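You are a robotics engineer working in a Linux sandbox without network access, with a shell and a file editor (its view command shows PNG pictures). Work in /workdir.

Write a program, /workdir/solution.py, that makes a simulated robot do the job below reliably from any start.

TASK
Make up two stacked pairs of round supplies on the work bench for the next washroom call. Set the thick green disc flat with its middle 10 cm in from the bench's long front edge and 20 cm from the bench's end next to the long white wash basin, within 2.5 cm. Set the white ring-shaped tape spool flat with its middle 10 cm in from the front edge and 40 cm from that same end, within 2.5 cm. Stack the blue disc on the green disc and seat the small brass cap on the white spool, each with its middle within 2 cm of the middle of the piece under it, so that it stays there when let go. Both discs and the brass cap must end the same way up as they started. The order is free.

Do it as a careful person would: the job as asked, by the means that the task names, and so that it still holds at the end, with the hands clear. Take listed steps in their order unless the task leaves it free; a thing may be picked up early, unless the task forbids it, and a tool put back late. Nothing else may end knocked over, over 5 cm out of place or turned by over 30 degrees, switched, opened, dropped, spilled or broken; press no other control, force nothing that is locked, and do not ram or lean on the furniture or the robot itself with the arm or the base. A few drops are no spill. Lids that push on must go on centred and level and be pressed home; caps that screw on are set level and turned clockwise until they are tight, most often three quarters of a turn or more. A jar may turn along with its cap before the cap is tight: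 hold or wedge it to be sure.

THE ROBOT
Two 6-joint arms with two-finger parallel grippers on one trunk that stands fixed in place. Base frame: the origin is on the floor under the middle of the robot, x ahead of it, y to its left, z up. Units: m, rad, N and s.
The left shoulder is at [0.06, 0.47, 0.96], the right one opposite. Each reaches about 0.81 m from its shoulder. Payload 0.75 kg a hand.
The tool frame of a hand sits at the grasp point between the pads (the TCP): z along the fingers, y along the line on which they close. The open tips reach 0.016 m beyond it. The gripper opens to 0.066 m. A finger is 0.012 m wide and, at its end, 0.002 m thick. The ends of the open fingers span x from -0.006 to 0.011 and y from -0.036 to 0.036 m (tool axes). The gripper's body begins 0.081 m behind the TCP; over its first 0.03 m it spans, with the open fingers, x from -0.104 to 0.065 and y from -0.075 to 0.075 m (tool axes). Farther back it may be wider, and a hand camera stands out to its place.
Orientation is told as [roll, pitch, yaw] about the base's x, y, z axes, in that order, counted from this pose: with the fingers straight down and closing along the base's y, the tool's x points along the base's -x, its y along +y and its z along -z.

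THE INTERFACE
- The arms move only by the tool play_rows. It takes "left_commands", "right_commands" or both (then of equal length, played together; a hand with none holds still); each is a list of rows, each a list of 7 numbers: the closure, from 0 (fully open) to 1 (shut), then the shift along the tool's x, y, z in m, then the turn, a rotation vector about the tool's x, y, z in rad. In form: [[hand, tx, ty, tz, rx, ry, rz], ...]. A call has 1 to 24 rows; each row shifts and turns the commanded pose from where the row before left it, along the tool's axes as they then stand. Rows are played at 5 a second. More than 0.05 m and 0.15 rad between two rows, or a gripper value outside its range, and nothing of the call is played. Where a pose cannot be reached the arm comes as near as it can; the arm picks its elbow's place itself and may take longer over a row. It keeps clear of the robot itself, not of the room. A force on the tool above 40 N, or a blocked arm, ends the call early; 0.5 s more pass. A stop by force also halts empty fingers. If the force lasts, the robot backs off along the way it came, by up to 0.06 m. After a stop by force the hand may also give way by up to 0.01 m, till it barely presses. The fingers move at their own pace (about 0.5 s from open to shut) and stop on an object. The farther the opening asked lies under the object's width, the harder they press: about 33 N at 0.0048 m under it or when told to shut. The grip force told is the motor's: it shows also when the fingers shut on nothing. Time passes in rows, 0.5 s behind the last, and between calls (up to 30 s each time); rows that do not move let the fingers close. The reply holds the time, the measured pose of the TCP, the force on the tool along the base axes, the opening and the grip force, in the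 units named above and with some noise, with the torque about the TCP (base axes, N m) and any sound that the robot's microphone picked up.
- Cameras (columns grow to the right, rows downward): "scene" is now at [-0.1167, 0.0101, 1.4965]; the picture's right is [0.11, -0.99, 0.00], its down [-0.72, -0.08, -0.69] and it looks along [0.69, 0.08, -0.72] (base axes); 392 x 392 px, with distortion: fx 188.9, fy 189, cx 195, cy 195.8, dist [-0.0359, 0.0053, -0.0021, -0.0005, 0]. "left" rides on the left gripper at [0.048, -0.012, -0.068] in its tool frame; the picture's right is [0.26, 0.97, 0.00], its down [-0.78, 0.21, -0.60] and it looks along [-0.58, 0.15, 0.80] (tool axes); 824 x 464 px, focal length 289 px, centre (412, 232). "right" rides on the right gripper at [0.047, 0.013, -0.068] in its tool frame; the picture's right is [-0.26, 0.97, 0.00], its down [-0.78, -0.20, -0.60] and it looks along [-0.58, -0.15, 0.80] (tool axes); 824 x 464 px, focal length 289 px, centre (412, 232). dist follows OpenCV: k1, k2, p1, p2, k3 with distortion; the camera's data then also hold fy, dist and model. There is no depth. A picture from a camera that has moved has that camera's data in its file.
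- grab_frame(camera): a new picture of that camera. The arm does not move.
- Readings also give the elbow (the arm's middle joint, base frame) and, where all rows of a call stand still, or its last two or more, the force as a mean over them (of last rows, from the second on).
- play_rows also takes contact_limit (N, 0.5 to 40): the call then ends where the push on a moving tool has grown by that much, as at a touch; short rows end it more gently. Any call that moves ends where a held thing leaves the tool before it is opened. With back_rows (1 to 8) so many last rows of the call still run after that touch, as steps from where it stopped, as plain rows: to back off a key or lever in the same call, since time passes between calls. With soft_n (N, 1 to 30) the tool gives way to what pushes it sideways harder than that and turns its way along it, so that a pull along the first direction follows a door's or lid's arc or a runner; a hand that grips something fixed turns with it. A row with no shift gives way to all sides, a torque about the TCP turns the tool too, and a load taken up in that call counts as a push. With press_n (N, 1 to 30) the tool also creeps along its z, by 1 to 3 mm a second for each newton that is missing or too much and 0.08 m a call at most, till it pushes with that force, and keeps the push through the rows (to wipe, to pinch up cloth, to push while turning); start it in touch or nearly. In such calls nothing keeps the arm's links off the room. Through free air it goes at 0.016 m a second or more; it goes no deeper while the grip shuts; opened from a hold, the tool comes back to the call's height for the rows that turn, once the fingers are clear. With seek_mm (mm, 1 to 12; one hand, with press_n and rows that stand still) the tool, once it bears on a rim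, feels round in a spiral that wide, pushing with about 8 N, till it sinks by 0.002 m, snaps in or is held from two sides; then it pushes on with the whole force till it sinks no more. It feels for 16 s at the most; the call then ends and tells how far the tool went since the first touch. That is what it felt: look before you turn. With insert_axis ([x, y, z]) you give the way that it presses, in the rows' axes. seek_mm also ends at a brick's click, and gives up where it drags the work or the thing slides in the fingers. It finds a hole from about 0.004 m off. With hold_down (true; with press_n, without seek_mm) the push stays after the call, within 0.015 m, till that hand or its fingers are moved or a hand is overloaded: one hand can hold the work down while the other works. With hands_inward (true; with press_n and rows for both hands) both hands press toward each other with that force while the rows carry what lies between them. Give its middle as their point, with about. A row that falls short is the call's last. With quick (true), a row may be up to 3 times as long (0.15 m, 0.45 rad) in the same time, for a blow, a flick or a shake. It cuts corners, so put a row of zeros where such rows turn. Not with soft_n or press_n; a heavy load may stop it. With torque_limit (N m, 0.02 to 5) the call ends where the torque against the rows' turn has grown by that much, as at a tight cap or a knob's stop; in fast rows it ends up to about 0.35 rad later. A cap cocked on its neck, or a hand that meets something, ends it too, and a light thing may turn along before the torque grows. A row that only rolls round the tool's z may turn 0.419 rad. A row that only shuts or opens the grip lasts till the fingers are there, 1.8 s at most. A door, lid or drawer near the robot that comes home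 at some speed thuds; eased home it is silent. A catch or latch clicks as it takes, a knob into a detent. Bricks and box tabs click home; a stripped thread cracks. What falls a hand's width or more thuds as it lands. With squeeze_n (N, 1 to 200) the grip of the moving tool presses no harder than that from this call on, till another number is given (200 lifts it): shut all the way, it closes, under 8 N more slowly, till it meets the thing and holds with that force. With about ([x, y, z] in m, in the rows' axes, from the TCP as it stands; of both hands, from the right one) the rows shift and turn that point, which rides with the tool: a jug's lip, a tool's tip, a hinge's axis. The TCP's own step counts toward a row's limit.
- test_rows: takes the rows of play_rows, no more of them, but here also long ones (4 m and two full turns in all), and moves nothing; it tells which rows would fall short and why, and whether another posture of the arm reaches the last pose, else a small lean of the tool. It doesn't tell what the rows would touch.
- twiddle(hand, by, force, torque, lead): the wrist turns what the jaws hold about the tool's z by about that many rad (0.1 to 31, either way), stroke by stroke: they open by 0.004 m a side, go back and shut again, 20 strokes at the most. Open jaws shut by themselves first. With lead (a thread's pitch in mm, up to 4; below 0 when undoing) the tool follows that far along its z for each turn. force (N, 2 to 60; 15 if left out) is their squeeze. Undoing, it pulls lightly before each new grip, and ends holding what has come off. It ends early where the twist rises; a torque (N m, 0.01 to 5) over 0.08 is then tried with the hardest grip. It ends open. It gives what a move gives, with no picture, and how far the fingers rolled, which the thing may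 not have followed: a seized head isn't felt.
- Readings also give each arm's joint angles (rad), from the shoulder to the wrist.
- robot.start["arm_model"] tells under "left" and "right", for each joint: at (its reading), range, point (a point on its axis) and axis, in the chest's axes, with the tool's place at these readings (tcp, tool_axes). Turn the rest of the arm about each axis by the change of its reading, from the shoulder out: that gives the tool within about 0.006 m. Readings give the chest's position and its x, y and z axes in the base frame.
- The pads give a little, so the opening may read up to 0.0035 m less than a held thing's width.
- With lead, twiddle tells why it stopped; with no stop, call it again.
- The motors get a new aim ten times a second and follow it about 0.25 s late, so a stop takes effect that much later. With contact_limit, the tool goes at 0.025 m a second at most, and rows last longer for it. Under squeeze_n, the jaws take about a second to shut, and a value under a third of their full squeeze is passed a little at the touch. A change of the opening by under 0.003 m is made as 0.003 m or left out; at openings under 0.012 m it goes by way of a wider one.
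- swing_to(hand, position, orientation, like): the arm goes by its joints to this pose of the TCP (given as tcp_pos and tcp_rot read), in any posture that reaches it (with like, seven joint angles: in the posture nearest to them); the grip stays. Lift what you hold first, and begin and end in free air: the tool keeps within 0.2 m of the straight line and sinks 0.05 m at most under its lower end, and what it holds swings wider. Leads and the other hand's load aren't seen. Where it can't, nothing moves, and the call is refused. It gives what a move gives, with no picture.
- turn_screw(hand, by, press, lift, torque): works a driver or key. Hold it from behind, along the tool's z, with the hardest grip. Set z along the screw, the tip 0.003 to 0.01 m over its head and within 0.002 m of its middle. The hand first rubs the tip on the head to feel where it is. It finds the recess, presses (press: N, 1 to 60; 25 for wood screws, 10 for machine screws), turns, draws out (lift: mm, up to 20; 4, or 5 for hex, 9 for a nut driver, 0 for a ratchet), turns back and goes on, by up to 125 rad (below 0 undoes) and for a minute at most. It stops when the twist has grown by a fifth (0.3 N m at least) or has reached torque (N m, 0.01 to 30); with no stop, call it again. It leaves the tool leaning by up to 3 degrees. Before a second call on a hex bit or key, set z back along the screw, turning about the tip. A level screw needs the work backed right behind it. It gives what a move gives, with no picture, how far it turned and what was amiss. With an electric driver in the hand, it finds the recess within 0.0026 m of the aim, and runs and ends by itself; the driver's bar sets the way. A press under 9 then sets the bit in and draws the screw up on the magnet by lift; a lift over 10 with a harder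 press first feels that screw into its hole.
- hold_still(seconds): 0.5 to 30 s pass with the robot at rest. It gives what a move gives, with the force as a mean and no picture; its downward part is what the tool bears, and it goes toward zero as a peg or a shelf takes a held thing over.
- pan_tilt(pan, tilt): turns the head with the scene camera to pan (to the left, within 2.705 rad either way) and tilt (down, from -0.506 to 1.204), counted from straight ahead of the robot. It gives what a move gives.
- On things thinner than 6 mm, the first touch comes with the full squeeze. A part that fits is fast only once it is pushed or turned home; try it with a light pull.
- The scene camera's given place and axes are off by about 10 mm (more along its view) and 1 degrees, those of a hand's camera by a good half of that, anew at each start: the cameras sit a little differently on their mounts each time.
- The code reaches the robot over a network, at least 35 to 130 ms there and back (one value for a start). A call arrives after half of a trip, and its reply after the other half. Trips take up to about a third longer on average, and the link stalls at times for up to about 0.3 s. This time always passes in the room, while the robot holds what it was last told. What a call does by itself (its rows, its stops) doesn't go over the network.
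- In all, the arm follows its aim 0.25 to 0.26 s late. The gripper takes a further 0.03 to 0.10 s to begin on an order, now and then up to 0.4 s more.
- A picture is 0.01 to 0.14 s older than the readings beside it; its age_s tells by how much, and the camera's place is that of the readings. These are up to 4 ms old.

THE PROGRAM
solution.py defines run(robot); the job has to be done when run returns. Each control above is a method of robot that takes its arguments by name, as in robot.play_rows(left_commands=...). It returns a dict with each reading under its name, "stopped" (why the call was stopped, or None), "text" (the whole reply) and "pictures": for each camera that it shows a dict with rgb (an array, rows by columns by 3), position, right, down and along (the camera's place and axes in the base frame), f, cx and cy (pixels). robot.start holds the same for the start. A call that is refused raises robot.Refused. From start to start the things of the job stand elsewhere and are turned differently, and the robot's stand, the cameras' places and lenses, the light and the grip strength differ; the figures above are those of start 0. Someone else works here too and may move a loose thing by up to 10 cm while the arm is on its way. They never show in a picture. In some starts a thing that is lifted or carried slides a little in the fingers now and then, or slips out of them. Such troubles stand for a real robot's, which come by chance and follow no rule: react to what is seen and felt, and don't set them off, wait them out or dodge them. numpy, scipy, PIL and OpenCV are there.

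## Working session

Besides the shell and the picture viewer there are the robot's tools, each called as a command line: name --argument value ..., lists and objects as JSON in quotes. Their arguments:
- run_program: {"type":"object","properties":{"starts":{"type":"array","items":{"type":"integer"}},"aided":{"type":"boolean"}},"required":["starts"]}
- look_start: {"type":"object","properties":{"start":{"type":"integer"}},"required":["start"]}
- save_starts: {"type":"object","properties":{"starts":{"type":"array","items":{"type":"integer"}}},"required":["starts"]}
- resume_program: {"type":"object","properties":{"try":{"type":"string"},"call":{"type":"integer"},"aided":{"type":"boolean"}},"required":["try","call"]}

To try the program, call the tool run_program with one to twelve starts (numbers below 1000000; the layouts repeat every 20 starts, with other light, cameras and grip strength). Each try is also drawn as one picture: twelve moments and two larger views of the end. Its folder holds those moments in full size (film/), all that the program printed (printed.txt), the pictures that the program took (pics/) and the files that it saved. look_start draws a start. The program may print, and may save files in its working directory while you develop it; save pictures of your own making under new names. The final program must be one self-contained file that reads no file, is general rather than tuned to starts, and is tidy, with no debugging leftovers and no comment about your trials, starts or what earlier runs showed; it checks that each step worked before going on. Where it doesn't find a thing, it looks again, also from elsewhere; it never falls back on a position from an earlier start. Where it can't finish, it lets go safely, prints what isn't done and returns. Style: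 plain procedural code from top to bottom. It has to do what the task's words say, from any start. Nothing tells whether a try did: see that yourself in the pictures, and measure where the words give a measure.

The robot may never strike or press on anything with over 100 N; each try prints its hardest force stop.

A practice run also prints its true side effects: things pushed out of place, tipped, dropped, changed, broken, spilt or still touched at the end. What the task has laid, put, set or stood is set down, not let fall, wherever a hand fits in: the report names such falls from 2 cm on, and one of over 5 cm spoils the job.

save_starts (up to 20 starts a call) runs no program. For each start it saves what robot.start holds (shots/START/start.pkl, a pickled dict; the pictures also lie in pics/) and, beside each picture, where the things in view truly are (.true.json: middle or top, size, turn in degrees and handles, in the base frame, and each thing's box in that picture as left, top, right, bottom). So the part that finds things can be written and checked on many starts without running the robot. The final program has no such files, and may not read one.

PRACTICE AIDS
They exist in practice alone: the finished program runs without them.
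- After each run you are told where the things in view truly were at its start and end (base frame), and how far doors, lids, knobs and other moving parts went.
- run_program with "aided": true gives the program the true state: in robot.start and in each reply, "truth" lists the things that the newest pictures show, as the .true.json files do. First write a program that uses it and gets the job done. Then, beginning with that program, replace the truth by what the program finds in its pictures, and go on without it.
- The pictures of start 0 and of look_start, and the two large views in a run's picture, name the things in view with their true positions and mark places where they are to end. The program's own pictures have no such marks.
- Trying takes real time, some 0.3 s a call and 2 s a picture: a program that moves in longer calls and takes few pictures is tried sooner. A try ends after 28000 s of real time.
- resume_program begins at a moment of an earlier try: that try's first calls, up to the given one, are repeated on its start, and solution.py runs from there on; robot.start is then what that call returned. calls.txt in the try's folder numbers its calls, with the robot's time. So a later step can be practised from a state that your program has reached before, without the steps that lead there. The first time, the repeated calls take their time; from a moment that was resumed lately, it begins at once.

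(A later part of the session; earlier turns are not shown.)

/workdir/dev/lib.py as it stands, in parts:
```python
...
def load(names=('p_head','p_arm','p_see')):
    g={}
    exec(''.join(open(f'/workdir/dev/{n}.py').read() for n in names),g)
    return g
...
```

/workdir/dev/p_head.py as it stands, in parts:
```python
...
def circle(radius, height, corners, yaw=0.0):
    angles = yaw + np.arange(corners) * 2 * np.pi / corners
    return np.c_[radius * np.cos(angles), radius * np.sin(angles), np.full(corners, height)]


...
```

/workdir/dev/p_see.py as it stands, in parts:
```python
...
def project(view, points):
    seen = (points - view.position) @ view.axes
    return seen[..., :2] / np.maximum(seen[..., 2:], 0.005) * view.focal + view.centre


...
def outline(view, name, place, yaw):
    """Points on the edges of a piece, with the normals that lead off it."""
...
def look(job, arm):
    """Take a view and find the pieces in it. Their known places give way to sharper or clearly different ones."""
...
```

```bash
cd /workdir; cat runs/009_start11/trace.txt | cut -c1-260; ls runs/009_start11 runs/009_start11/*/ | head -60
```

```text
        opening 0.066 0.066 0.1 [-0.5  1.1 -0.4] 
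        opening 0.066 0.066 0.1 [-0.4  0.4 -0.2] 
    8.4 move l [ 400.  240. 1100.]  err [-1.4  0.7  4.4] elb 1.61 F [-9.0, 9.9, -5.6] op 0.066  
        LOOK 0 l tw [0.6 1.3 2.1] eye 1.00  |cap [571 277 865][ 1 -3  5] 0.93 d8 |blue [677  55 867][-1 -1  7] 0.90 d11 |spool [577 369 866][ 0 -4  6] 0.98 d8 |green [ 538 -178  863][ 2 -4  3] 0.99 d11
        bench [500.4] [] {}
   12.3 move l [ 360.  380. 1120.]  err [-2.8  1.1  3.3] elb 1.80 F [12.1, -5.1, 5.6] op 0.066  
   15.0 move r [ 420. -220. 1060.]  err [0.  0.8 3.6] elb 1.59 F [-10.1, -10.0, -5.4] op 0.066  
        LOOK 1 r tw [ 3.5  1.7 -1.6] eye 0.97  |cap [574 280 863][4 0 3] 0.96 d14 |green [ 540 -173  865][4 1 5] 0.98 d7
        bench [500.4 503.4] [-257.6] {'green': array([602.9, -57.4, 865.6]), 'spool': array([601.7, 142.6, 865.6])}
   19.1 move r [ 360. -380. 1120.]  err [-4.4 -2.   5.3] elb 1.79 F [11.0, 4.9, 6.5] op 0.066  
   22.8 move l [ 440.  100. 1040.]  err [ 0.1 -0.8 -0.4] elb 1.28 F [-11.1, 14.6, -6.4] op 0.066  
        LOOK 2 l tw [0.9 1.1 2.2] eye 1.00  |cap [569 274 867][-1 -6  7] 0.92 d8 |blue [675  53 868][-3 -3  8] 0.99 d9 |spool [576 367 866][-1 -6  6] 1.00 d9 |green [ 538 -178  864][ 2 -4  4] 0.97 d8
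        bench [500.4 503.4 504.6] [-257.6] {'green': array([604.2, -57.5, 865.9]), 'spool': array([603.5, 142.5, 865.9])}
   27.6 move l [ 360.  380. 1120.]  err [-2.7 -0.8 -0.8] elb 1.81 F [9.9, -4.9, 3.3] op 0.066  
   29.9 move r [ 440. -320. 1040.]  err [-0.3 -0.7  1. ] elb 1.71 F [-11.1, -6.6, -4.5] op 0.066  
        LOOK 3 r tw [ 3.8  1.1 -1.8] eye 0.97  |green [ 539 -177  866][ 3 -3  6] 0.80 d8
        bench [500.4 503.4 504.6 501.8] [-257.6 -261.9] {'green': array([602.8, -59.7, 865.6]), 'spool': array([602.4, 140.3, 865.6])}
PLAN ('blue', 'left', array([674.8,  52.6, 867.7]), array([552.6,  20.2, 865.6]), None, 'tilt 50 yaw -34 -42 cost 8.4')
   34.6 move r [ 360. -380. 1120.]  err [-0.5  0.3  1.6] elb 1.78 F [7.5, 4.5, 3.5] op 0.066  
   39.3 move l [636.7  78.4 951.9]  err [ 1.2  0.7 -2.4] elb 1.03 F [-20.7, 12.6, -0.9] op 0.066  
        opening 0.065 0.066 0.0 [ 0.1 -0.3  0.2] 
        LOOK 4 l tw [0.1 1.7 1.5] eye 1.00  |blue [678  52 869][ 0 -4  9] 0.89 d3
   43.5 move l [660.2  64.4 911.4]  err [-0.1  1.2 -2.6] elb 0.86 F [-23.1, 17.0, -0.1] op 0.066  
        LOOK 5 l tw [0.1 1.7 1.4] eye 1.00  |blue [678  52 868][ 0 -4  8] 0.97 d2
      dq [ 112.  -140.9   28.8] lag [10.3  5.7  9.6] rise [ 7.6 -0.   4.3] fall [30.7 10.5 10.3]
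   45.9 move l [671.6  55.8 887.4]  err [ 0.7  1.1 -1.6] elb 0.72 F [-25.5, 18.8, 1.5] op 0.066  
        LOOK 6 l tw [-0.   1.8  1.8] eye 1.00  |blue [678  51 868][ 0 -5  8] 0.96 d2
        opening 0 0.0417 19.0 [ 0.7 -0.7 -0.2] 
   50.3 move l [669.1  58.9 905.2]  err [ -1.6   0.3 -18.8] elb 0.75 F [24.5, -18.4, -6.0] op 0.0417  
   51.7 move l [669.1  58.9 905.2]  err [ -0.9   2.6 -15. ] elb 0.76 F [1.6, -2.9, -9.4] op 0.0417  
   53.2 move l [669.1  58.9 905.2]  err [-0.8  2.3 -8.3] elb 0.76 F [5.3, -3.5, -7.7] op 0.0417  
      dq [ -1.  -17.2  13.9] lag [56.4 24.8 -6.9] rise [16.   5.5 -4.9] fall [56.  21.8  7.3]
   54.3 move l [669.1  58.9 905.2] trim err [-0.8 -0.1 -1.9] elb 0.74 F [5.7, -3.9, -8.3] op 0.0417  
   57.2 move l [547.2  25.2 906.4]  err [-0.3 -0.3  3.4] elb 1.34 F [18.8, -15.3, -5.6] op 0.0397  
        LOOK 7 l tw [0.3 1.6 1.5] eye 1.00  |blue [551  22 886][ 1 -5  9] 0.87 d1 |green [ 536 -185  868][  0 -11   8] 0.93 d6 held_at [16.   0.5 18.8]
   59.2 move l [549.2  22.7 898.3] trim err [ 0.3 -1.7  8.5] elb 1.33 F [-14.1, 10.9, 3.1] op 0.0397  
   60.3 move l [549.2  22.7 898.3] trim err [ 1.2 -0.4  3.9] elb 1.33 F [1.0, -2.6, 5.3] op 0.0397  
   61.4 move l [549.2  22.7 898.3] trim err [1.2 1.3 0.5] elb 1.35 F [2.8, -1.2, 4.8] op 0.0397  
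        LOOK 8 l tw [0.3 1.7 1.6] eye 1.00  |blue [555  21 875][ 0 -5  9] 0.93 d1 |green [ 536 -185  868][  0 -11   8] 0.89 d6 held_at [16.4  0.5 18.2]
   63.5 move l [550.4  24.  887.6] TOUCH [ 0.3 -1.1 -7. ] err [ 0.3 -1.1  4.2] elb 1.36 F [1.4, -2.0, 7.6] op 0.0397  
        relax [0.3 0.1 0.3] [1.5, -1.9, -1.8] 
        opening 0.065 0.0647 0.1 [-0.1 -0.2  0.4] 
   67.7 move l [545.1  28.1 918.7]  err [-0.4  0.2 -0.8] elb 1.39 F [15.5, -12.8, -6.9] op 0.0647  
   69.6 move l [521.7  49.1 957.5]  err [-0.3  0.4  1.8] elb 1.51 F [15.6, -12.9, -5.2] op 0.0647  
        opening 0.066 0.0647 0.2 [-0.1  0.2  0.1] 
        LOOK 9 l tw [0.3 1.8 1.5] eye 1.00  |blue [555  20 869][ 0 -5  9] 0.83 d3 |green [ 537 -183  867][ 1 -9  7] 0.97 d7
PLAN ('green', 'right', array([ 536.6, -183.3,  867. ]), array([602.8, -59.7, 865.6]), None, 'tilt 35 yaw 31 37 cost 1.8')
   76.5 move l [ 360.  380. 1120.]  err [-3.9  0.6  8.1] elb 1.80 F [3.8, -1.3, -7.3] op 0.0647  
   80.0 move r [ 507.1 -201.   954.1]  err [ 0.3 -1.3 -2.7] elb 1.71 F [-12.1, -8.4, 0.0] op 0.066  
        opening 0.066 0.066 0.1 [0.3 0.4 0.3] 
        LOOK 10 r tw [ 3.8  1.6 -2.9] eye 0.97  |blue [553  24 865][-2 -1  5] 0.78 d11 |green [ 536 -167  862][0 7 2] 0.97 d4
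   83.7 move r [ 507.1 -201.   954.1] trim err [-0.1  1.8  0.1] elb 1.70 F [-11.8, -5.7, -2.6] op 0.066  
PLAN ('green', 'right', array([ 536.1, -167.3,  862.5]), array([602.8, -59.7, 865.6]), None, 'tilt 35 yaw 32 37 cost 1.8')
   84.9 move r [ 507.1 -185.7  949.6]  err [ 0.  -0.7 -1.4] elb 1.69 F [-11.7, -8.4, -0.1] op 0.066  
        opening 0.066 0.066 0.1 [0.2 0.4 0.3] 
        LOOK 11 r tw [ 3.7  1.3 -2.9] eye 0.97  |green [ 536 -167  863][0 7 3] 0.95 d3
   89.7 move r [ 522.6 -175.5  911.3]  err [ 0.1  0.7 -0. ] elb 1.65 F [-12.9, -8.6, 1.0] op 0.066  
        LOOK 12 r tw [ 3.5  1.3 -3.3] eye 0.97 
PRINT Note: the green disc is not where it was.
        opening 0.088 0.066 0.1 [0.7 0.2 0.5] 
   94.1 move r [ 518.5 -177.6  940. ]  err [ 0.5 -0.1 -5.6] elb 1.63 F [0.6, 1.5, -10.7] op 0.066  
   96.0 move r [ 499.  -189.7  976.8]  err [-0.6 -0.8 -3. ] elb 1.68 F [14.3, 9.4, -2.4] op 0.066  
        opening 0.066 0.066 0.1 [-0.5 -0.2  0.2] 
  100.9 move r [ 360. -380. 1120.]  err [-1.6 -1.2  5.2] elb 1.79 F [1.0, 2.9, -8.3] op 0.066  
  103.4 move l [ 400.  240. 1100.]  err [ 0.3 -1.   1.5] elb 1.65 F [-8.9, 8.3, -6.1] op 0.0647  
        LOOK 13 l tw [0.6 1.  2.1] eye 1.00  |cap [571 276 867][ 1 -4  7] 0.88 d8 |blue [556  23 867][ 1 -2  7] 0.99 d9 |spool [577 368 868][ 0 -5  8] 0.99 d8 |green [ 623 -205  867][ 2 -1  7] 0.86 d14
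  106.5 move l [ 360.  380. 1120.]  err [-1.4  0.5  4.6] elb 1.79 F [11.3, -5.4, 5.2] op 0.0647  
  109.2 move r [ 420. -220. 1060.]  err [-1.   0.4  0.7] elb 1.60 F [-10.8, -9.3, -5.4] op 0.066  
        LOOK 14 r tw [ 3.5  2.2 -1.7] eye 0.99  |cap [572 276 864][ 2 -4  4] 0.84 d15 |blue [557  22 867][ 2 -3  7] 0.80 d10 |green [ 622 -202  866][1 2 6] 0.99 d8
PLAN ('green', 'right', array([ 621.8, -202.2,  866.4]), array([602.8, -59.7, 865.6]), None, 'tilt 35 yaw 25 37 cost 1.8')
  113.3 move r [ 590.7 -217.   953.4]  err [ 0.6 -0.5 -2.4] elb 1.41 F [-15.7, -5.9, -0.1] op 0.066  
        opening 0.066 0.066 0.1 [0.4 0.  0.2] 
        LOOK 15 r tw [ 4.   1.3 -2.5] eye 0.99  |green [ 621 -196  862][0 8 2] 0.98 d3
  117.5 move r [ 607.  -202.9  911.1]  err [-0.3 -0.2 -1.1] elb 1.35 F [-14.8, -8.8, 1.5] op 0.066  
        LOOK 16 r tw [ 3.9  1.2 -3.2] eye 0.99  |green [ 622 -196  862][1 8 2] 0.97 d3
  119.9 move r [ 616.4 -198.   883.7]  err [-0.8  0.9 -1.4] elb 1.31 F [-15.0, -8.4, 2.5] op 0.066  
        LOOK 17 r tw [ 3.7  0.9 -2.8] eye 0.99  |green [ 622 -195  861][1 9 1] 0.91 d2
        opening 0 0.05 18.0 [0.7 1.6 0.8] 
  124.1 move r [ 613.4 -196.9  902. ]  err [ -0.1  -0.4 -10.8] elb 1.29 F [-0.5, -0.5, -9.2] op 0.05  
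  125.5 move r [ 613.4 -196.9  902. ] trim err [-1.8 -0.1 -6.5] elb 1.30 F [17.6, 9.3, -4.9] op 0.05  
  126.6 move r [ 613.4 -196.9  902. ] trim err [1.  0.  1.9] elb 1.27 F [-1.3, -1.1, -9.7] op 0.05  
  129.5 move r [598.4 -63.  902.1]  err [-0.9  0.9  1.2] elb 0.83 F [-23.7, -18.8, -1.9] op 0.05  
        LOOK 18 r tw [ 3.7  1.9 -1.9] eye 0.99  |green [603 -59 880][ 1  8 -1] 0.87 d1 |blue [555  33 859][ 0  8 -1] 0.92 d3 held_at [ 8.5 -0.4 21.6]
  131.8 move r [598.2 -62.6 889.8]  err [-1.5 -0.6 -1.3] elb 0.88 F [6.4, 4.1, 3.9] op 0.05  
  132.8 move r [598.2 -62.6 889.8] trim err [-1.1 -0.2 -2.2] elb 0.89 F [-0.5, -1.6, 2.8] op 0.05  
  133.9 move r [598.2 -62.6 889.8] trim err [0.3 0.6 2. ] elb 0.87 F [-10.4, -6.3, 0.8] op 0.05  
  135.0 move r [598.2 -62.6 889.8] trim err [-0.9 -0.  -3.3] elb 0.89 F [2.5, 3.7, 3.8] op 0.05  
  136.1 move r [598.2 -62.6 889.8] trim err [-0.1  0.1 -0.9] elb 0.88 F [-19.0, -15.3, -1.6] op 0.05  
        LOOK 19 r tw [ 3.9  1.9 -2.5] eye 0.99  |green [603 -60 867][0 8 0] 0.85 d1 |blue [555  34 859][ 0  9 -1] 0.86 d3 held_at [ 9.1 -0.1 20.6]
  138.5 move r [598.1 -62.5 879.3] TOUCH [ 0.9  0.5 -6.9] err [0.9 0.5 2.7] elb 0.89 F [10.5, 8.1, 9.7] op 0.05  
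  139.9 move r [599. -62. 877.] TOUCH [1.1 0.9 0.1] err [1.1 0.9 5.1] elb 0.90 F [9.3, 7.2, 8.6] op 0.05  
        relax [-0.3 -0.1  0.2] [-10.6, -8.4, -4.3] 
        opening 0.066 0.066 0.3 [0.2 0.  0.7] 
  144.2 move r [595.3 -64.7 911.1]  err [-0.2 -0.2 -2.8] elb 0.91 F [18.6, 14.6, -4.0] op 0.066  
  146.1 move r [576.4 -78.6 948. ]  err [-1.   0.1 -0.7] elb 1.03 F [21.1, 15.4, -0.8] op 0.066  
        opening 0.066 0.066 0.0 [-0.3 -0.2  0.1] 
        LOOK 20 r tw [ 3.8  1.7 -2. ] eye 0.99  |blue [555  33 859][ 0  8 -1] 0.88 d4 |green [605 -59 860][0 8 0] 0.95 d3
PLAN ('spool', 'left', array([577.2, 368.3, 867.9]), array([602.4, 140.3, 865.6]), None, 'tilt 25 yaw -11 -31 cost 0.2')
  152.9 move r [ 360. -380. 1120.]  err [-5.3 -0.9  7.9] elb 1.79 F [7.2, 4.2, 1.6] op 0.066  
  156.3 move l [552.3 373.2 953.1]  err [ 0.5 -0.6 -2. ] elb 1.67 F [-13.3, 1.0, 0.0] op 0.0647  
        opening 0.065 0.0647 0.2 [0.5 0.1 0.3] 
        LOOK 21 l tw [-0.2  0.6  2. ] eye 1.00  |cap [572 281 867][2 1 7] 0.97 d4 |spool [580 371 866][ 3 -2  6] 0.97 d3
  160.6 move l [568.4 373.7 914.7]  err [ 0.9  1.1 -0.1] elb 1.65 F [-14.8, 2.0, 1.2] op 0.0647  
        LOOK 22 l tw [-0.2  1.4  2. ] eye 1.00  |cap [572 281 866][2 1 6] 0.95 d3 |spool [580 371 865][ 3 -2  5] 0.96 d2
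  163.5 move l [575.6 371.8 884.8]  err [ 0.8 -0.5 -0.4] elb 1.67 F [2.0, 0.2, 6.1] op 0.0647  
        LOOK 23 l tw [0.1 1.9 0.9] eye 1.00  |cap [570 282 865][0 2 5] 0.74 d3 |spool [580 371 864][ 3 -2  4] 0.75 d2
        opening 0 0.0428 18.0 [-0.3 -0.7 -1.3] 
  168.4 move l [571.7 371.5 919.1]  err [ 0.2 -0.8 -7.3] elb 1.65 F [4.3, -0.2, -8.7] op 0.0428  
  169.5 move l [571.7 371.5 919.1] trim err [-0.8 -1.6 -3.1] elb 1.65 F [16.6, -4.8, -5.1] op 0.0428  
  173.9 move l [599.5 142.1 918.3]  err [-0.9  0.4  0.1] elb 1.00 F [-21.8, 12.9, -2.0] op 0.0428  
        LOOK 24 l tw [0.4 1.6 1.4] eye 1.00  |spool [602 140 900][ 1 -5  7] 0.82 d1 |blue [555  22 865][ 0 -3  5] 0.75 d4 held_at [ 5.3  0.  18.3]
  176.1 move l [599.9 141.8 888.9]  err [-1.1  0.7 -4.2] elb 1.04 F [-6.0, 3.9, 3.6] op 0.0428  
  177.1 move l [599.9 141.8 888.9] trim err [1.  0.1 3.3] elb 1.01 F [-22.1, 11.3, -2.9] op 0.0428  
  178.2 move l [599.9 141.8 888.9] trim err [ 0.5  0.3 -0.1] elb 1.02 F [3.7, -2.2, 5.1] op 0.0428  
        LOOK 25 l tw [0.7 0.4 2.3] eye 1.00  |spool [604 140 870][ 1 -5  6] 0.85 d1 held_at [ 5.4 -0.1 18.1]
  180.4 move l [600.4 142.1 878.7] TOUCH [ 1.5 -0.8 -4.8] err [ 1.5 -0.8  5.3] elb 1.03 F [4.7, -2.0, 9.4] op 0.0428  
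        relax [0.  0.  0.2] [-0.4, 1.0, -1.3] 
        opening 0.065 0.0648 0.2 [0.  0.  0.1] 
  184.5 move l [598.  143.4 913.3]  err [ 0.2  1.  -7.3] elb 1.02 F [1.9, -1.1, -8.4] op 0.0648  
  186.4 move l [582.6 151.8 949.3]  err [ 0.2 -0.5 -0.8] elb 1.07 F [19.9, -11.9, -1.6] op 0.0648  
        opening 0.066 0.0648 0.1 [-0.3  0.   0.2] 
        LOOK 26 l tw [0.5 1.4 1.9] eye 1.00  |blue [557  21 865][ 2 -4  5] 0.91 d4 |spool [605 140 866][ 1 -4  6] 0.99 d3
PLAN ('blue', 'right', array([556.6,  21.1, 865.2]), array([604.9, -59.1, 882.1]), 'green', 'tilt 40 yaw 45 37 cost 3.1')
  192.9 move l [ 360.  380. 1120.]  err [-4.1  0.2  7. ] elb 1.81 F [11.1, -5.3, 4.4] op 0.0648  
  197.9 move r [529.2  -6.  950.8]  err [-0.1 -0.3 -0.2] elb 1.02 F [-18.2, -17.7, -3.2] op 0.066  
        opening 0.065 0.066 0.1 [ 0.2  0.4 -0.1] 
        LOOK 27 r tw [ 3.6  2.5 -2.1] eye 0.99  |blue [553  33 860][-2  8  0] 0.95 d4 |spool [601 149 861][-3  5  1] 0.84 d9 |green [601 -58 861][-4  9  1] 0.98 d4
  201.5 move r [529.2  -6.  950.8] trim err [ 0.3  0.1 -0.1] elb 1.02 F [-17.3, -17.5, -3.2] op 0.066  
PLAN ('blue', 'right', array([553.1,  32.9, 859.9]), array([601.4, -58. , 883. ]), 'green', 'tilt 40 yaw 46 37 cost 3.6')
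  202.7 move r [526.1   5.3 945.5]  err [0.7 0.9 1. ] elb 1.00 F [-9.8, -10.2, 0.9] op 0.066  
        opening 0.065 0.066 0.1 [0.1 0.3 0. ] 
        LOOK 28 r tw [ 3.6  2.5 -2.1] eye 0.99  |blue [553  33 860][-2  8  0] 0.96 d3 |spool [601 150 860][-3  6  0] 0.95 d7 |green [601 -58 861][-4  9  1] 0.97 d4
  207.3 move r [540.1  20.1 906.4]  err [-1.1 -0.8 -1.5] elb 0.91 F [-17.5, -17.6, -0.6] op 0.066  
        LOOK 29 r tw [ 3.6  2.6 -2.2] eye 0.99  |blue [553  34 859][-2  9 -1] 0.94 d3 |spool [601 151 859][-3  7 -1] 0.94 d7 |green [602 -57 859][-3 10 -1] 0.88 d3
  210.1 move r [548.3  29.1 879.6]  err [-0.2  0.9 -0.4] elb 0.81 F [-20.0, -20.7, 1.0] op 0.066  
        LOOK 30 r tw [ 3.6  1.8 -2.3] eye 0.99  |blue [553  33 859][-2  8 -1] 0.85 d2 |spool [598 147 861][-6  3  1] 0.95 d7
        opening 0 0.0416 18.9 [1.8 0.7 0.4] 
  215.2 move r [545.1  25.8 914.4]  err [ -0.4  -0.1 -10.9] elb 0.78 F [11.6, 14.3, -5.8] op 0.0416  
  216.7 move r [545.1  25.8 914.4] trim err [ 0.2  0.2 -0.1] elb 0.75 F [2.2, 2.9, -8.7] op 0.0416  
  219.5 move r [597.6 -60.8 915.1]  err [-0.  -1.8 -3.5] elb 0.98 F [17.8, 14.2, -3.2] op 0.0416  
        LOOK 31 r tw [ 3.7  1.8 -2.6] eye 0.99  |blue [602 -61 890][ 0  9 -1] 0.90 d1 |spool [604 151 860][0 7 0] 0.92 d9 |green [603 -58 860][-2  9  0] 0.79 d3 held_at [10.2 -0.  18.4]
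  221.5 move r [600.2 -60.5 908.7] trim err [-0.2 -0.4  1.6] elb 1.00 F [23.3, 18.6, -2.0] op 0.0416  
        LOOK 32 r tw [ 3.9  2.5 -3.8] eye 0.99  |blue [604 -59 890][-2  9  0] 0.82 d1 |cap [590 376 843][ 20  96 -17] 0.76 d21 |spool [607 151 860][3 7 0] 0.97 d7 |green [603 -57 860][-2 10  0] 0.78 d2 held_at [10.7 -0.  17.1]
  224.4 move r [600.  -60.9 898.2] TOUCH [ 0.8  0.3 -7.7] err [0.8 0.3 4.4] elb 1.02 F [6.3, 5.1, 7.2] op 0.0416  
        relax [0.  0.1 0. ] [9.7, 7.9, -0.2] 
        opening 0.065 0.0646 0.0 [0.  0.1 0.1] 
  228.6 move r [595.5 -64.4 930.2]  err [-0.2 -0.5  1.1] elb 1.03 F [20.1, 14.8, -2.9] op 0.0646  
  230.3 move r [574.3 -80.2 967.7]  err [ 0.1 -0.2 -0.2] elb 1.15 F [19.2, 14.6, -1.4] op 0.0646  
        opening 0.066 0.0646 0.0 [-0.2 -0.1  0.1] 
        LOOK 33 r tw [ 3.9  1.7 -2.4] eye 0.99  |cap [572 295 858][ 2 15 -2] 0.93 d12 |blue [606 -60 883][-1  8  1] 0.93 d3 |spool [604 151 861][0 7 1] 1.00 d8
PLAN ('cap', 'left', array([571.6, 295.4, 858.1]), array([605.5, 139.5, 880.5]), 'spool', 'tilt 25 yaw -19 -31 cost 0.3')
  237.1 move r [ 360. -380. 1120.]  err [-5.5 -0.8  8.5] elb 1.79 F [7.7, 4.2, 1.6] op 0.0646  
  240.7 move l [547.6 303.6 948.8]  err [ 0.4 -0.3  1.6] elb 1.62 F [-13.1, 4.8, 0.8] op 0.0648  
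        opening 0.042 0.0422 0.1 [ 1.6 -0.5  0.6] 
        LOOK 34 l tw [0.1 1.7 2.3] eye 1.00  |cap [570 278 867][ 0 -2  7] 0.91 d4 |spool [607 142 864][ 3 -2  4] 0.88 d6
  244.6 move l [547.6 303.6 948.8] trim err [0.  0.8 0.1] elb 1.62 F [1.3, 0.5, 2.9] op 0.0422  
PLAN ('cap', 'left', array([570.5, 278.1, 866.8]), array([605.5, 139.5, 880.5]), 'spool', 'tilt 25 yaw -21 -31 cost 0.3')
  245.7 move l [546.8 287.  957.5]  err [-0.2  0.9  0.4] elb 1.58 F [-15.6, 5.8, -2.5] op 0.0422  
        opening 0.042 0.0422 0.0 [ 0.  -0.4  0.1] 
        LOOK 35 l tw [0.2 0.9 2.1] eye 1.00  |cap [572 277 867][ 2 -3  7] 0.87 d4 |spool [608 141 864][ 4 -3  4] 0.81 d7
  250.2 move l [560.5 281.4 920.9]  err [-0.5 -1.4  0.9] elb 1.57 F [-10.9, 4.0, 2.7] op 0.0422  
        LOOK 36 l tw [0.2 0.  1.8] eye 1.00  |cap [572 277 866][ 2 -3  6] 0.93 d3
  252.6 move l [568.  278.6 892.2]  err [ 0.2  0.3 -1.3] elb 1.55 F [-14.1, 4.6, 1.4] op 0.0422  
        LOOK 37 l tw [0.2 0.9 1.4] eye 1.00  |cap [571 277 865][ 1 -3  5] 0.85 d2
        opening 0 0.0189 17.7 [0.8 0.  0.1] 
  257.4 move l [565.6 280.2 920.5]  err [-0.2  0.4 -3.7] elb 1.54 F [5.0, -0.9, -9.0] op 0.0189  
  260.5 move l [602.8 141.1 919.9]  err [-1.3 -0.5 -1.7] elb 0.94 F [-22.3, 14.5, -2.9] op 0.0187  
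        LOOK 38 l tw [0.1 0.9 0. ] eye 1.00  |cap [603 139 893][-1 -4  7] 0.85 d1 |spool [605 139 865][ 1 -5  5] 0.85 d2 held_at [ 8.9 -0.2 23.7]
  262.3 move l [604.  140.2 911.2] trim err [ 0.5  0.6 -1.3] elb 0.97 F [2.8, -1.3, 5.7] op 0.0187  
        LOOK 39 l tw [ 0.   0.6 -0.7] eye 1.00  |cap [606 139 885][-1 -4  7] 0.83 d1 |spool [606 139 865][ 2 -5  5] 0.84 d2 held_at [ 9.4 -0.3 23. ]
  264.6 move l [604.5 140.8 900.8] TOUCH [ 2.2 -1.5 -3.6] err [ 2.2 -1.5  5.5] elb 0.98 F [13.7, -8.3, 13.3] op 0.0187  
        relax [0.1 0.1 0.4] [-14.7, 7.5, -4.8] 
        opening 0.042 0.0417 0.0 [0.1 0.1 0.6] 
  268.8 move l [603.  141.9 936.2]  err [-0.2  0.1 -5.5] elb 0.96 F [1.5, -1.0, -9.0] op 0.0417  
  270.7 move l [587.3 151.4 972.3]  err [-0.1  0.5 -1.9] elb 1.01 F [23.5, -14.2, 0.8] op 0.0417  
        opening 0.066 0.0657 0.1 [-1.4  1.5 -0.9] 
        LOOK 40 l tw [0.4 1.2 1.2] eye 1.00  |cap [608 138 884][-2 -3  9] 0.83 d4 |spool [606 139 866][ 2 -5  6] 0.87 d4 |green [604 -67 867][-1  0  7] 0.75 d8
PLAN None
  277.4 move l [ 360.  380. 1120.]  err [-3.6  1.5  7.5] elb 1.80 F [12.1, -5.7, 5.6] op 0.0657  
  281.9 move r [562.3 -87.9 988.8]  err [-0.6 -0.1 -0.2] elb 1.01 F [-17.4, -15.6, -5.4] op 0.0646  
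        LOOK 41 r tw [ 3.8  2.2 -1.8] eye 0.99  |blue [607 -62 883][0 6 1] 0.97 d4 |spool [605 148 860][1 4 0] 0.80 d9 |green [605 -60 860][0 7 0] 0.79 d5
  287.0 move r [ 360. -380. 1120.]  err [-3.6  0.5  4.6] elb 1.80 F [10.6, 6.0, 5.5] op 0.0646  
  290.9 move l [562.5 165.5 991.4]  err [-1.1  0.2  0.1] elb 1.35 F [-14.1, 10.1, -1.6] op 0.0657  
        LOOK 42 l tw [0.2 1.5 1.9] eye 1.00  |cap [607 139 885][-3 -2 10] 0.87 d4 |blue [609 -71 889][ 2 -3  7] 0.85 d9 |spool [606 139 867][ 2 -5  7] 0.85 d4 |green [608 -73 865][ 3 -6  5] 0.82 d8
PLAN None
  295.5 move l [ 360.  380. 1120.]  err [-3.9  1.5  3.8] elb 1.81 F [9.1, -2.8, 0.7] op 0.0657  
PRINT Both stacks are in place.
runs/009_start11:
calls.txt
film
film.png
log.pkl
pics
printed.txt
solution.py
trace.txt

runs/009_start11/film/:
00_0s.png
01_19s.png
02_41s.png
03_57s.png
04_76s.png
05_96s.png
06_124s.png
07_148s.png
08_176s.png
09_210s.png
10_250s.png
11_296s.png

runs/009_start11/pics/:
000_left.json
000_left.png
000_right.json
000_right.png
000_scene.json
000_scene.png
007_left.json
007_left.png
011_right.json
011_right.png
015_left.json
015_left.png
019_right.json
019_right.png
025_left.json
025_left.png
027_left.json
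027_left.png
030_left.json
030_left.png
039_left.json
039_left.png
043_left.json
043_left.png
052_left.json
052_left.png
057_right.json
057_right.png
062_right.json
062_right.png
065_right.json
065_right.png
074_left.json
074_left.png
078_right.json
```

```bash
cd /workdir; ls runs/009_start8/pics | tail -12; cat runs/009_start8/printed.txt; python3 - <<'E'
import json,glob
f=sorted(glob.glob('shots/0/**/*.true.json',recursive=True)+glob.glob('shots/0/*.true.json'))
print(f)
for t in json.load(open(f[0])) if isinstance(json.load(open(f[0])),list) else json.load(open(f[0])).get('things',[]):
    if any(k in t['name'] for k in('spool','stop end','tablet','rim block')): print(t)
E
```

```text
170_left.json
170_left.png
175_left.json
175_left.png
178_left.json
178_left.png
186_left.json
186_left.png
190_right.json
190_right.png
194_left.json
194_left.png
Both stacks are in place.
['shots/0/pics/000_left.true.json', 'shots/0/pics/000_right.true.json', 'shots/0/pics/000_scene.true.json']
{'name': 'rim block', 'centre': [0.563, -0.231, 0.871], 'size': [0.052, 0.052, 0.022], 'yaw': 148.0, 'tilt': 0, 'foot_top_z': [0.86, 0.882]}
{'name': 'thread tape spool', 'centre': [0.592, 0.421, 0.867], 'size': [0.044, 0.044, 0.015], 'yaw': -105.0, 'tilt': 0, 'foot_top_z': [0.86, 0.875], 'box': [443, 276, 468, 296]}
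{'name': 'cistern tablet', 'centre': [0.615, 0.074, 0.869], 'size': [0.044, 0.044, 0.018], 'yaw': 67.0, 'tilt': 0, 'foot_top_z': [0.86, 0.878], 'box': [250, 254, 266, 275]}
{'name': 'brass stop end', 'centre': [0.582, 0.268, 0.869], 'size': [0.023, 0.026, 0.019], 'yaw': 98.0, 'tilt': 0, 'foot_top_z': [0.86, 0.879], 'box': [367, 260, 381, 278]}
```

View /workdir/runs/009_start8/film.png

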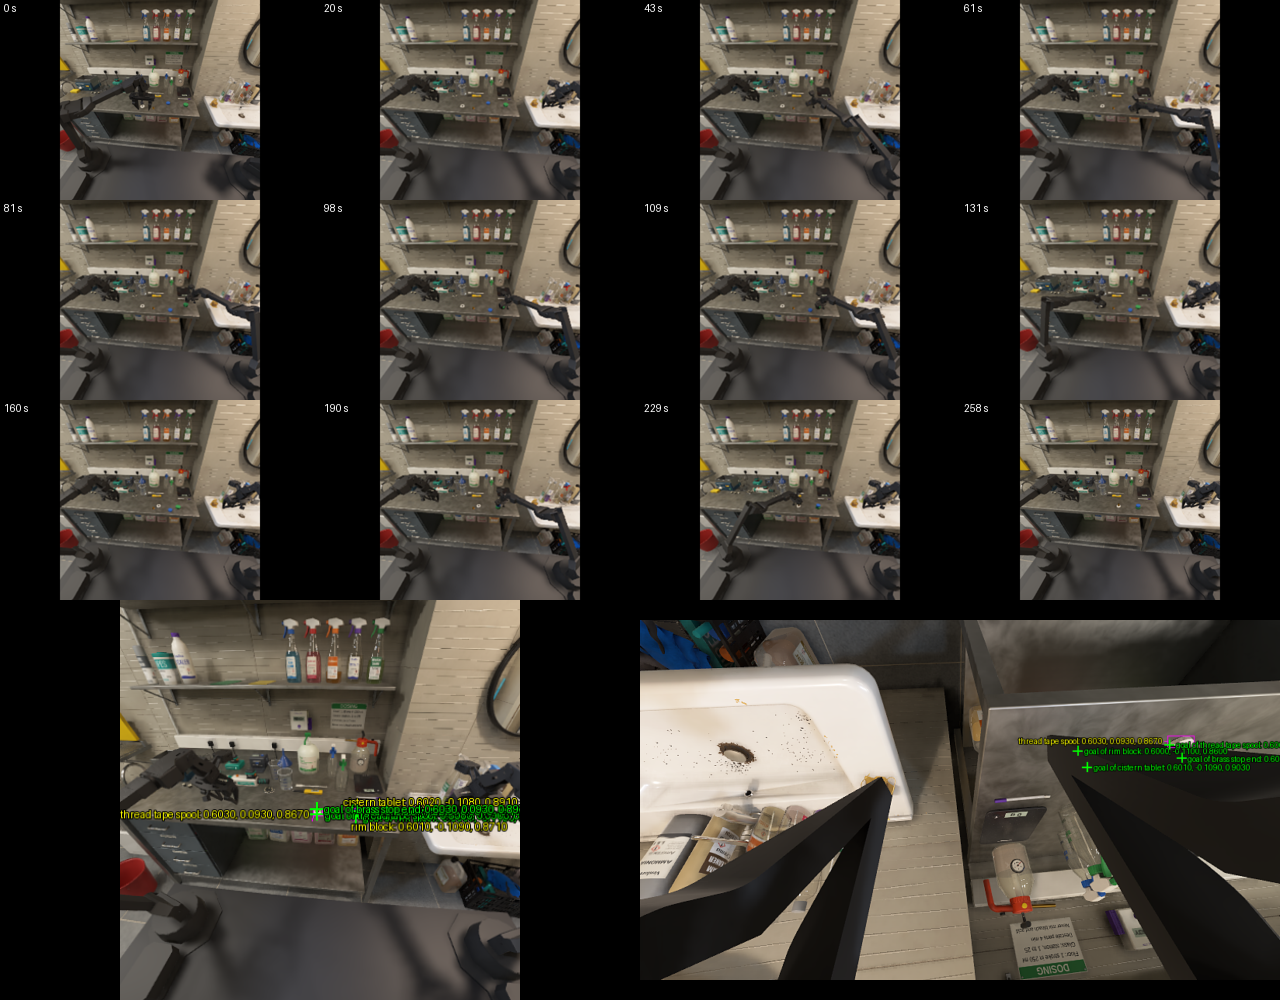

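```bash
cd /workdir; cat > dev/an17.py <<'E'
import sys,pickle
sys.path.insert(0,'/workdir/dev')
import numpy as np, cv2
from lib import load
S=load()
from types import SimpleNamespace
def replay(run,i):
    L=pickle.load(open(f'/workdir/runs/{run}/log.pkl','rb'))[i]
    arm,reading,places,doubts,last_seen,corner,along=pickle.loads(L['pre'])[:7]
    class R:
        def grab_frame(s,camera): return {'pictures':{camera:L['p']}}
    job=SimpleNamespace(robot=R(),reading=reading,places=places,doubts=doubts,last_seen=last_seen,corner=corner,along=along,arms={arm.hand:arm})
    return job,arm,S.look(job,arm),L['T']
def crop(v,name,Z=4,H=70):
    f=v.found[name];c=S.project(v,f.place+S.UP*.008).astype(int)
    im=cv2.copyMakeBorder(v.picture['rgb'],H,H,H,H,cv2.BORDER_CONSTANT)[c[1]:c[1]+2*H,c[0]:c[0]+2*H]
    im=cv2.resize(im,None,fx=Z,fy=Z,interpolation=cv2.INTER_CUBIC)
    for n,f in v.found.items():
        for p in S.project(v,S.outline(v,n,f.place,f.yaw)[0]):
            q=(p-c+H+.5)*Z
            cv2.circle(im,(int(q[0]),int(q[1])),1,(255,0,255) if n=='cap' else (0,255,255),-1)
    return im
if __name__=='__main__':
    ims=[]
    for run,idx in(('009_start8',(33,35,36,38)),('009_start11',(37,39,40,42))):
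        ims.append(np.hstack([crop(replay(run,i)[2],'cap',3,70) for i in idx]))
    cv2.imwrite('/tmp/a.png',np.vstack(ims)[...,::-1])
E
cat dev/lib.py; python3 dev/an17.py
```

```text
import pickle,sys,time,glob,json
import numpy as np
def load(names=('p_head','p_arm','p_see')):
    g={}
    exec(''.join(open(f'/workdir/dev/{n}.py').read() for n in names),g)
    return g
NM={'rim block':'green','cistern tablet':'blue','thread tape spool':'spool','brass stop end':'cap'}
np.set_printoptions(precision=1,suppress=True,linewidth=220)Traceback (most recent call last):
  File "/workdir/dev/an17.py", line 26, in <module>
    ims.append(np.hstack([crop(replay(run,i)[2],'cap',3,70) for i in idx]))
                               ~~~~~~^^^^^^^
  File "/workdir/dev/an17.py", line 13, in replay
    return job,arm,S.look(job,arm),L['T']
                   ^^^^^^
AttributeError: 'dict' object has no attribute 'look'
```

View /tmp/a.png

```text
The path /tmp/a.png does not exist. Please provide a valid path.
```

```bash
cd /workdir; sed -i 's/^S=load()/from types import SimpleNamespace\nS=SimpleNamespace(**load())/' dev/an17.py; python3 dev/an17.py
```

```text
(no output)
```

View /tmp/a.png

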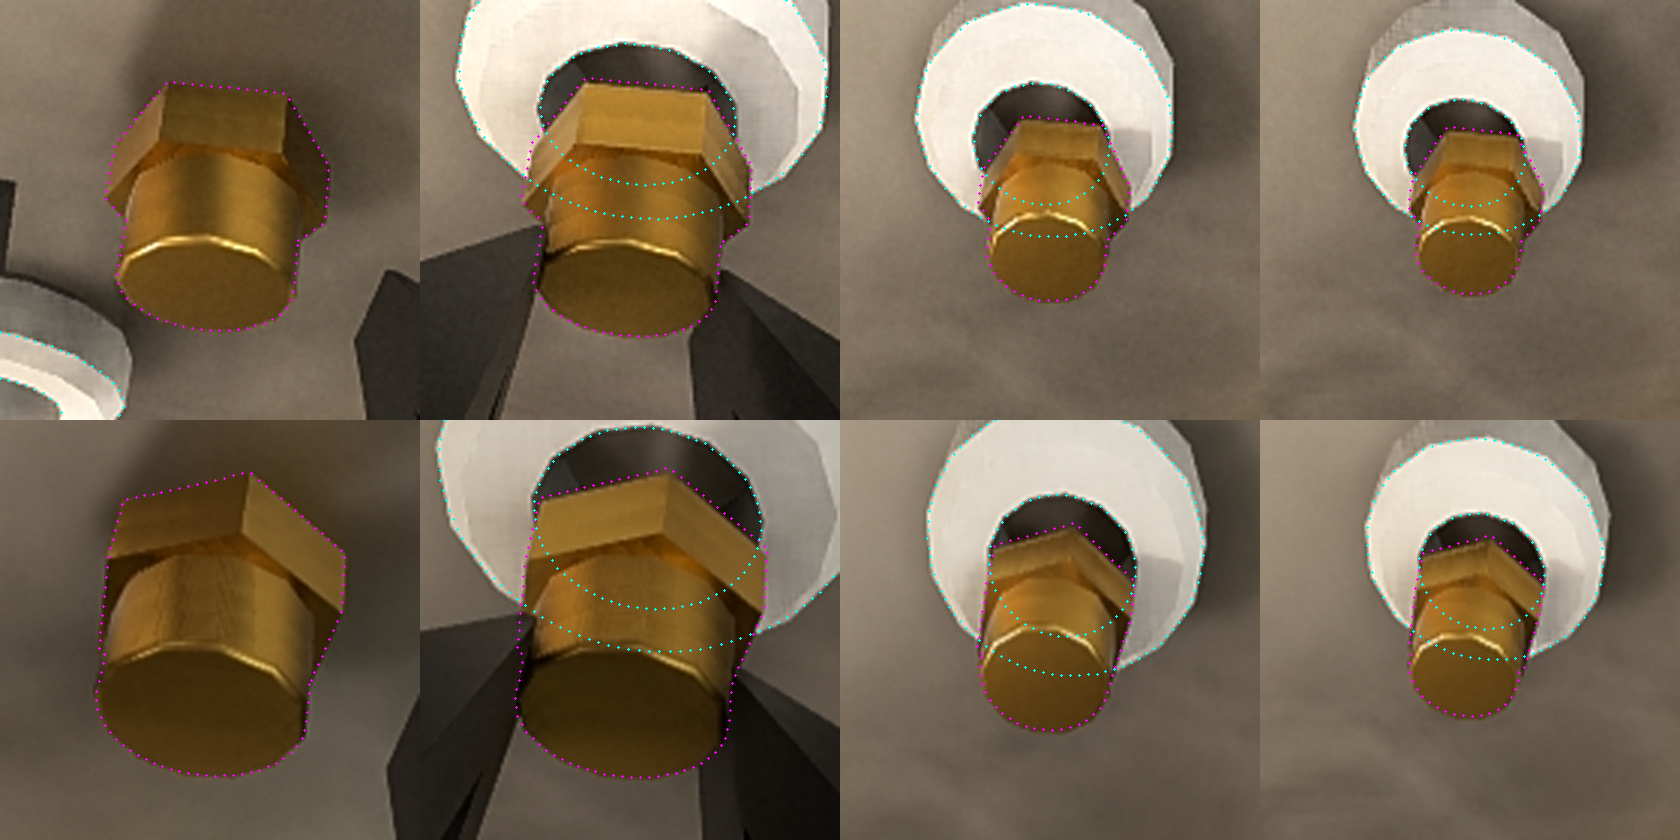

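```bash
cd /workdir; cat dev/ed.py; cat > dev/an18.py <<'E'
# raw fit errors along the ray, per piece, relative to the other pieces of the view
import sys,pickle,glob
sys.path.insert(0,'/workdir/dev')
import numpy as np
from an17 import S
from types import SimpleNamespace
import lib
G=lib.load()
rows=[]
for run in sys.argv[1:]:
    for i,L in enumerate(pickle.load(open(run+'/log.pkl','rb'))):
        arm,reading,places,doubts,last_seen,corner,along=pickle.loads(L['pre'])[:7]
        class R:
            def grab_frame(s,camera): return {'pictures':{camera:L['p']}}
        job=SimpleNamespace(robot=R(),reading=reading,places=places,doubts=doubts,last_seen=last_seen,corner=corner,along=along,arms={arm.hand:arm})
        G['settle']=lambda *a:None
        v=G['look'](job,arm);T=L['T']
        f={n:x for n,x in v.found.items() if n in T and x.distance<.2}
        if 'cap' in f and 'spool' in f:
            d=(f['cap'].place-T['cap'])-(f['spool'].place-T['spool']);ray=(f['cap'].place-v.position)/f['cap'].distance
            print(run[-8:],i,'cap-spool',d*1e3,'along %.1f%% of %.0f'%(d@ray/f['cap'].distance*100,f['cap'].distance*1e3),arm.held,'%.2f %.2f'%(f['cap'].score,f['spool'].score))
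        if 'blue' in f and 'green' in f:
            d=(f['blue'].place-T['blue'])-(f['green'].place-T['green']);ray=(f['blue'].place-v.position)/f['blue'].distance
            print(run[-8:],i,'    blue-green',d*1e3,'along %.1f%% of %.0f'%(d@ray/f['blue'].distance*100,f['blue'].distance*1e3),arm.held)
E
python3 dev/an18.py runs/009_start8 runs/009_start11
```

```text
def sub(f,*pairs):
    s=open(f).read()
    for a,b in pairs:
        assert s.count(a)==1,(a,s.count(a))
        s=s.replace(a,b)
    open(f,'w').write(s)
def between(f,a,b,new):
    s=open(f).read();i=s.index(a);j=s.index(b,i) if b else len(s)
    open(f,'w').write(s[:i]+new+s[j:])
9_start8 14     blue-green [-0.4  0.7 -1.3] along 0.6% of 180 None
9_start8 16     blue-green [ 0.4  0.  -1. ] along 0.4% of 140 green
9_start8 17     blue-green [-0.8  0.2 -1.3] along 0.5% of 131 green
9_start8 18     blue-green [-0.   0.  -0.7] along 0.3% of 180 None
9_start8 20 cap-spool [-2.1  3.6  1. ] along -2.4% of 173 None 1.00 0.98
9_start8 21 cap-spool [-1.8  3.8  0.6] along -2.7% of 155 None 0.86 0.97
9_start8 23 cap-spool [ 2.2 -1.9 -0.5] along 1.6% of 74 spool 0.79 0.88
9_start8 24 cap-spool [-1.4 -0.6  2.1] along -1.9% of 130 None 0.75 0.99
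9_start8 25     blue-green [ 0.1 -1.1 -0.4] along -0.0% of 157 None
9_start8 26     blue-green [-0.3 -1.1  0.2] along -0.7% of 115 None
9_start8 27     blue-green [-0.2 -0.9 -0.3] along -0.4% of 91 None
9_start8 28     blue-green [ 0.2 -0.  -0.4] along 0.4% of 90 blue
9_start8 29     blue-green [-0.2 -0.  -0.4] along 0.1% of 90 blue
9_start8 30     blue-green [-0.3  0.1 -0.8] along 0.3% of 156 None
9_start8 32 cap-spool [-1.7  0.3  1.4] along -1.7% of 127 None 0.98 0.81
9_start8 33 cap-spool [-2.6  0.6  1.6] along -2.9% of 104 None 0.95 0.85
9_start8 34 cap-spool [-2.2  1.2  1. ] along -2.5% of 103 cap 0.88 0.86
9_start8 35 cap-spool [-4.   1.6  1.7] along -4.3% of 102 cap 0.80 0.85
9_start8 36 cap-spool [-3.8  2.1  3.6] along -3.4% of 163 None 0.78 0.86
9_start8 37     blue-green [-0.3  0.1 -1.1] along 0.4% of 184 None
_start11 18     blue-green [-1.   0.5 -0.7] along 0.4% of 154 green
_start11 19     blue-green [ 0.1  1.1 -0.4] along 0.8% of 146 green
_start11 20     blue-green [ 0.3 -0.  -1. ] along 0.4% of 195 None
_start11 21 cap-spool [-0.9  2.7  1. ] along -1.5% of 176 None 0.97 0.97
_start11 22 cap-spool [-1.3  3.   1.6] along -2.4% of 146 None 0.95 0.96
_start11 23 cap-spool [-3.5  3.5  1. ] along -3.7% of 124 None 0.74 0.75
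_start11 27     blue-green [ 1.9 -1.  -1.3] along 0.8% of 167 None
_start11 28     blue-green [ 1.8 -1.3 -1. ] along 0.7% of 160 None
_start11 29     blue-green [ 1.1 -0.9 -0.3] along 0.3% of 119 None
_start11 31     blue-green [ 1.4  0.2 -0.7] along 1.6% of 93 blue
_start11 32     blue-green [ 0.2 -0.7  0.1] along -0.2% of 92 blue
_start11 38 cap-spool [-2.   0.7  1.8] along -3.0% of 91 cap 0.85 0.85
_start11 39 cap-spool [-2.2  0.9  1.6] along -3.2% of 90 cap 0.83 0.84
_start11 40 cap-spool [-4.   2.1  3.6] along -3.6% of 152 None 0.83 0.87
_start11 42 cap-spool [-5.4  3.   4.5] along -4.1% of 179 None 0.87 0.85
```

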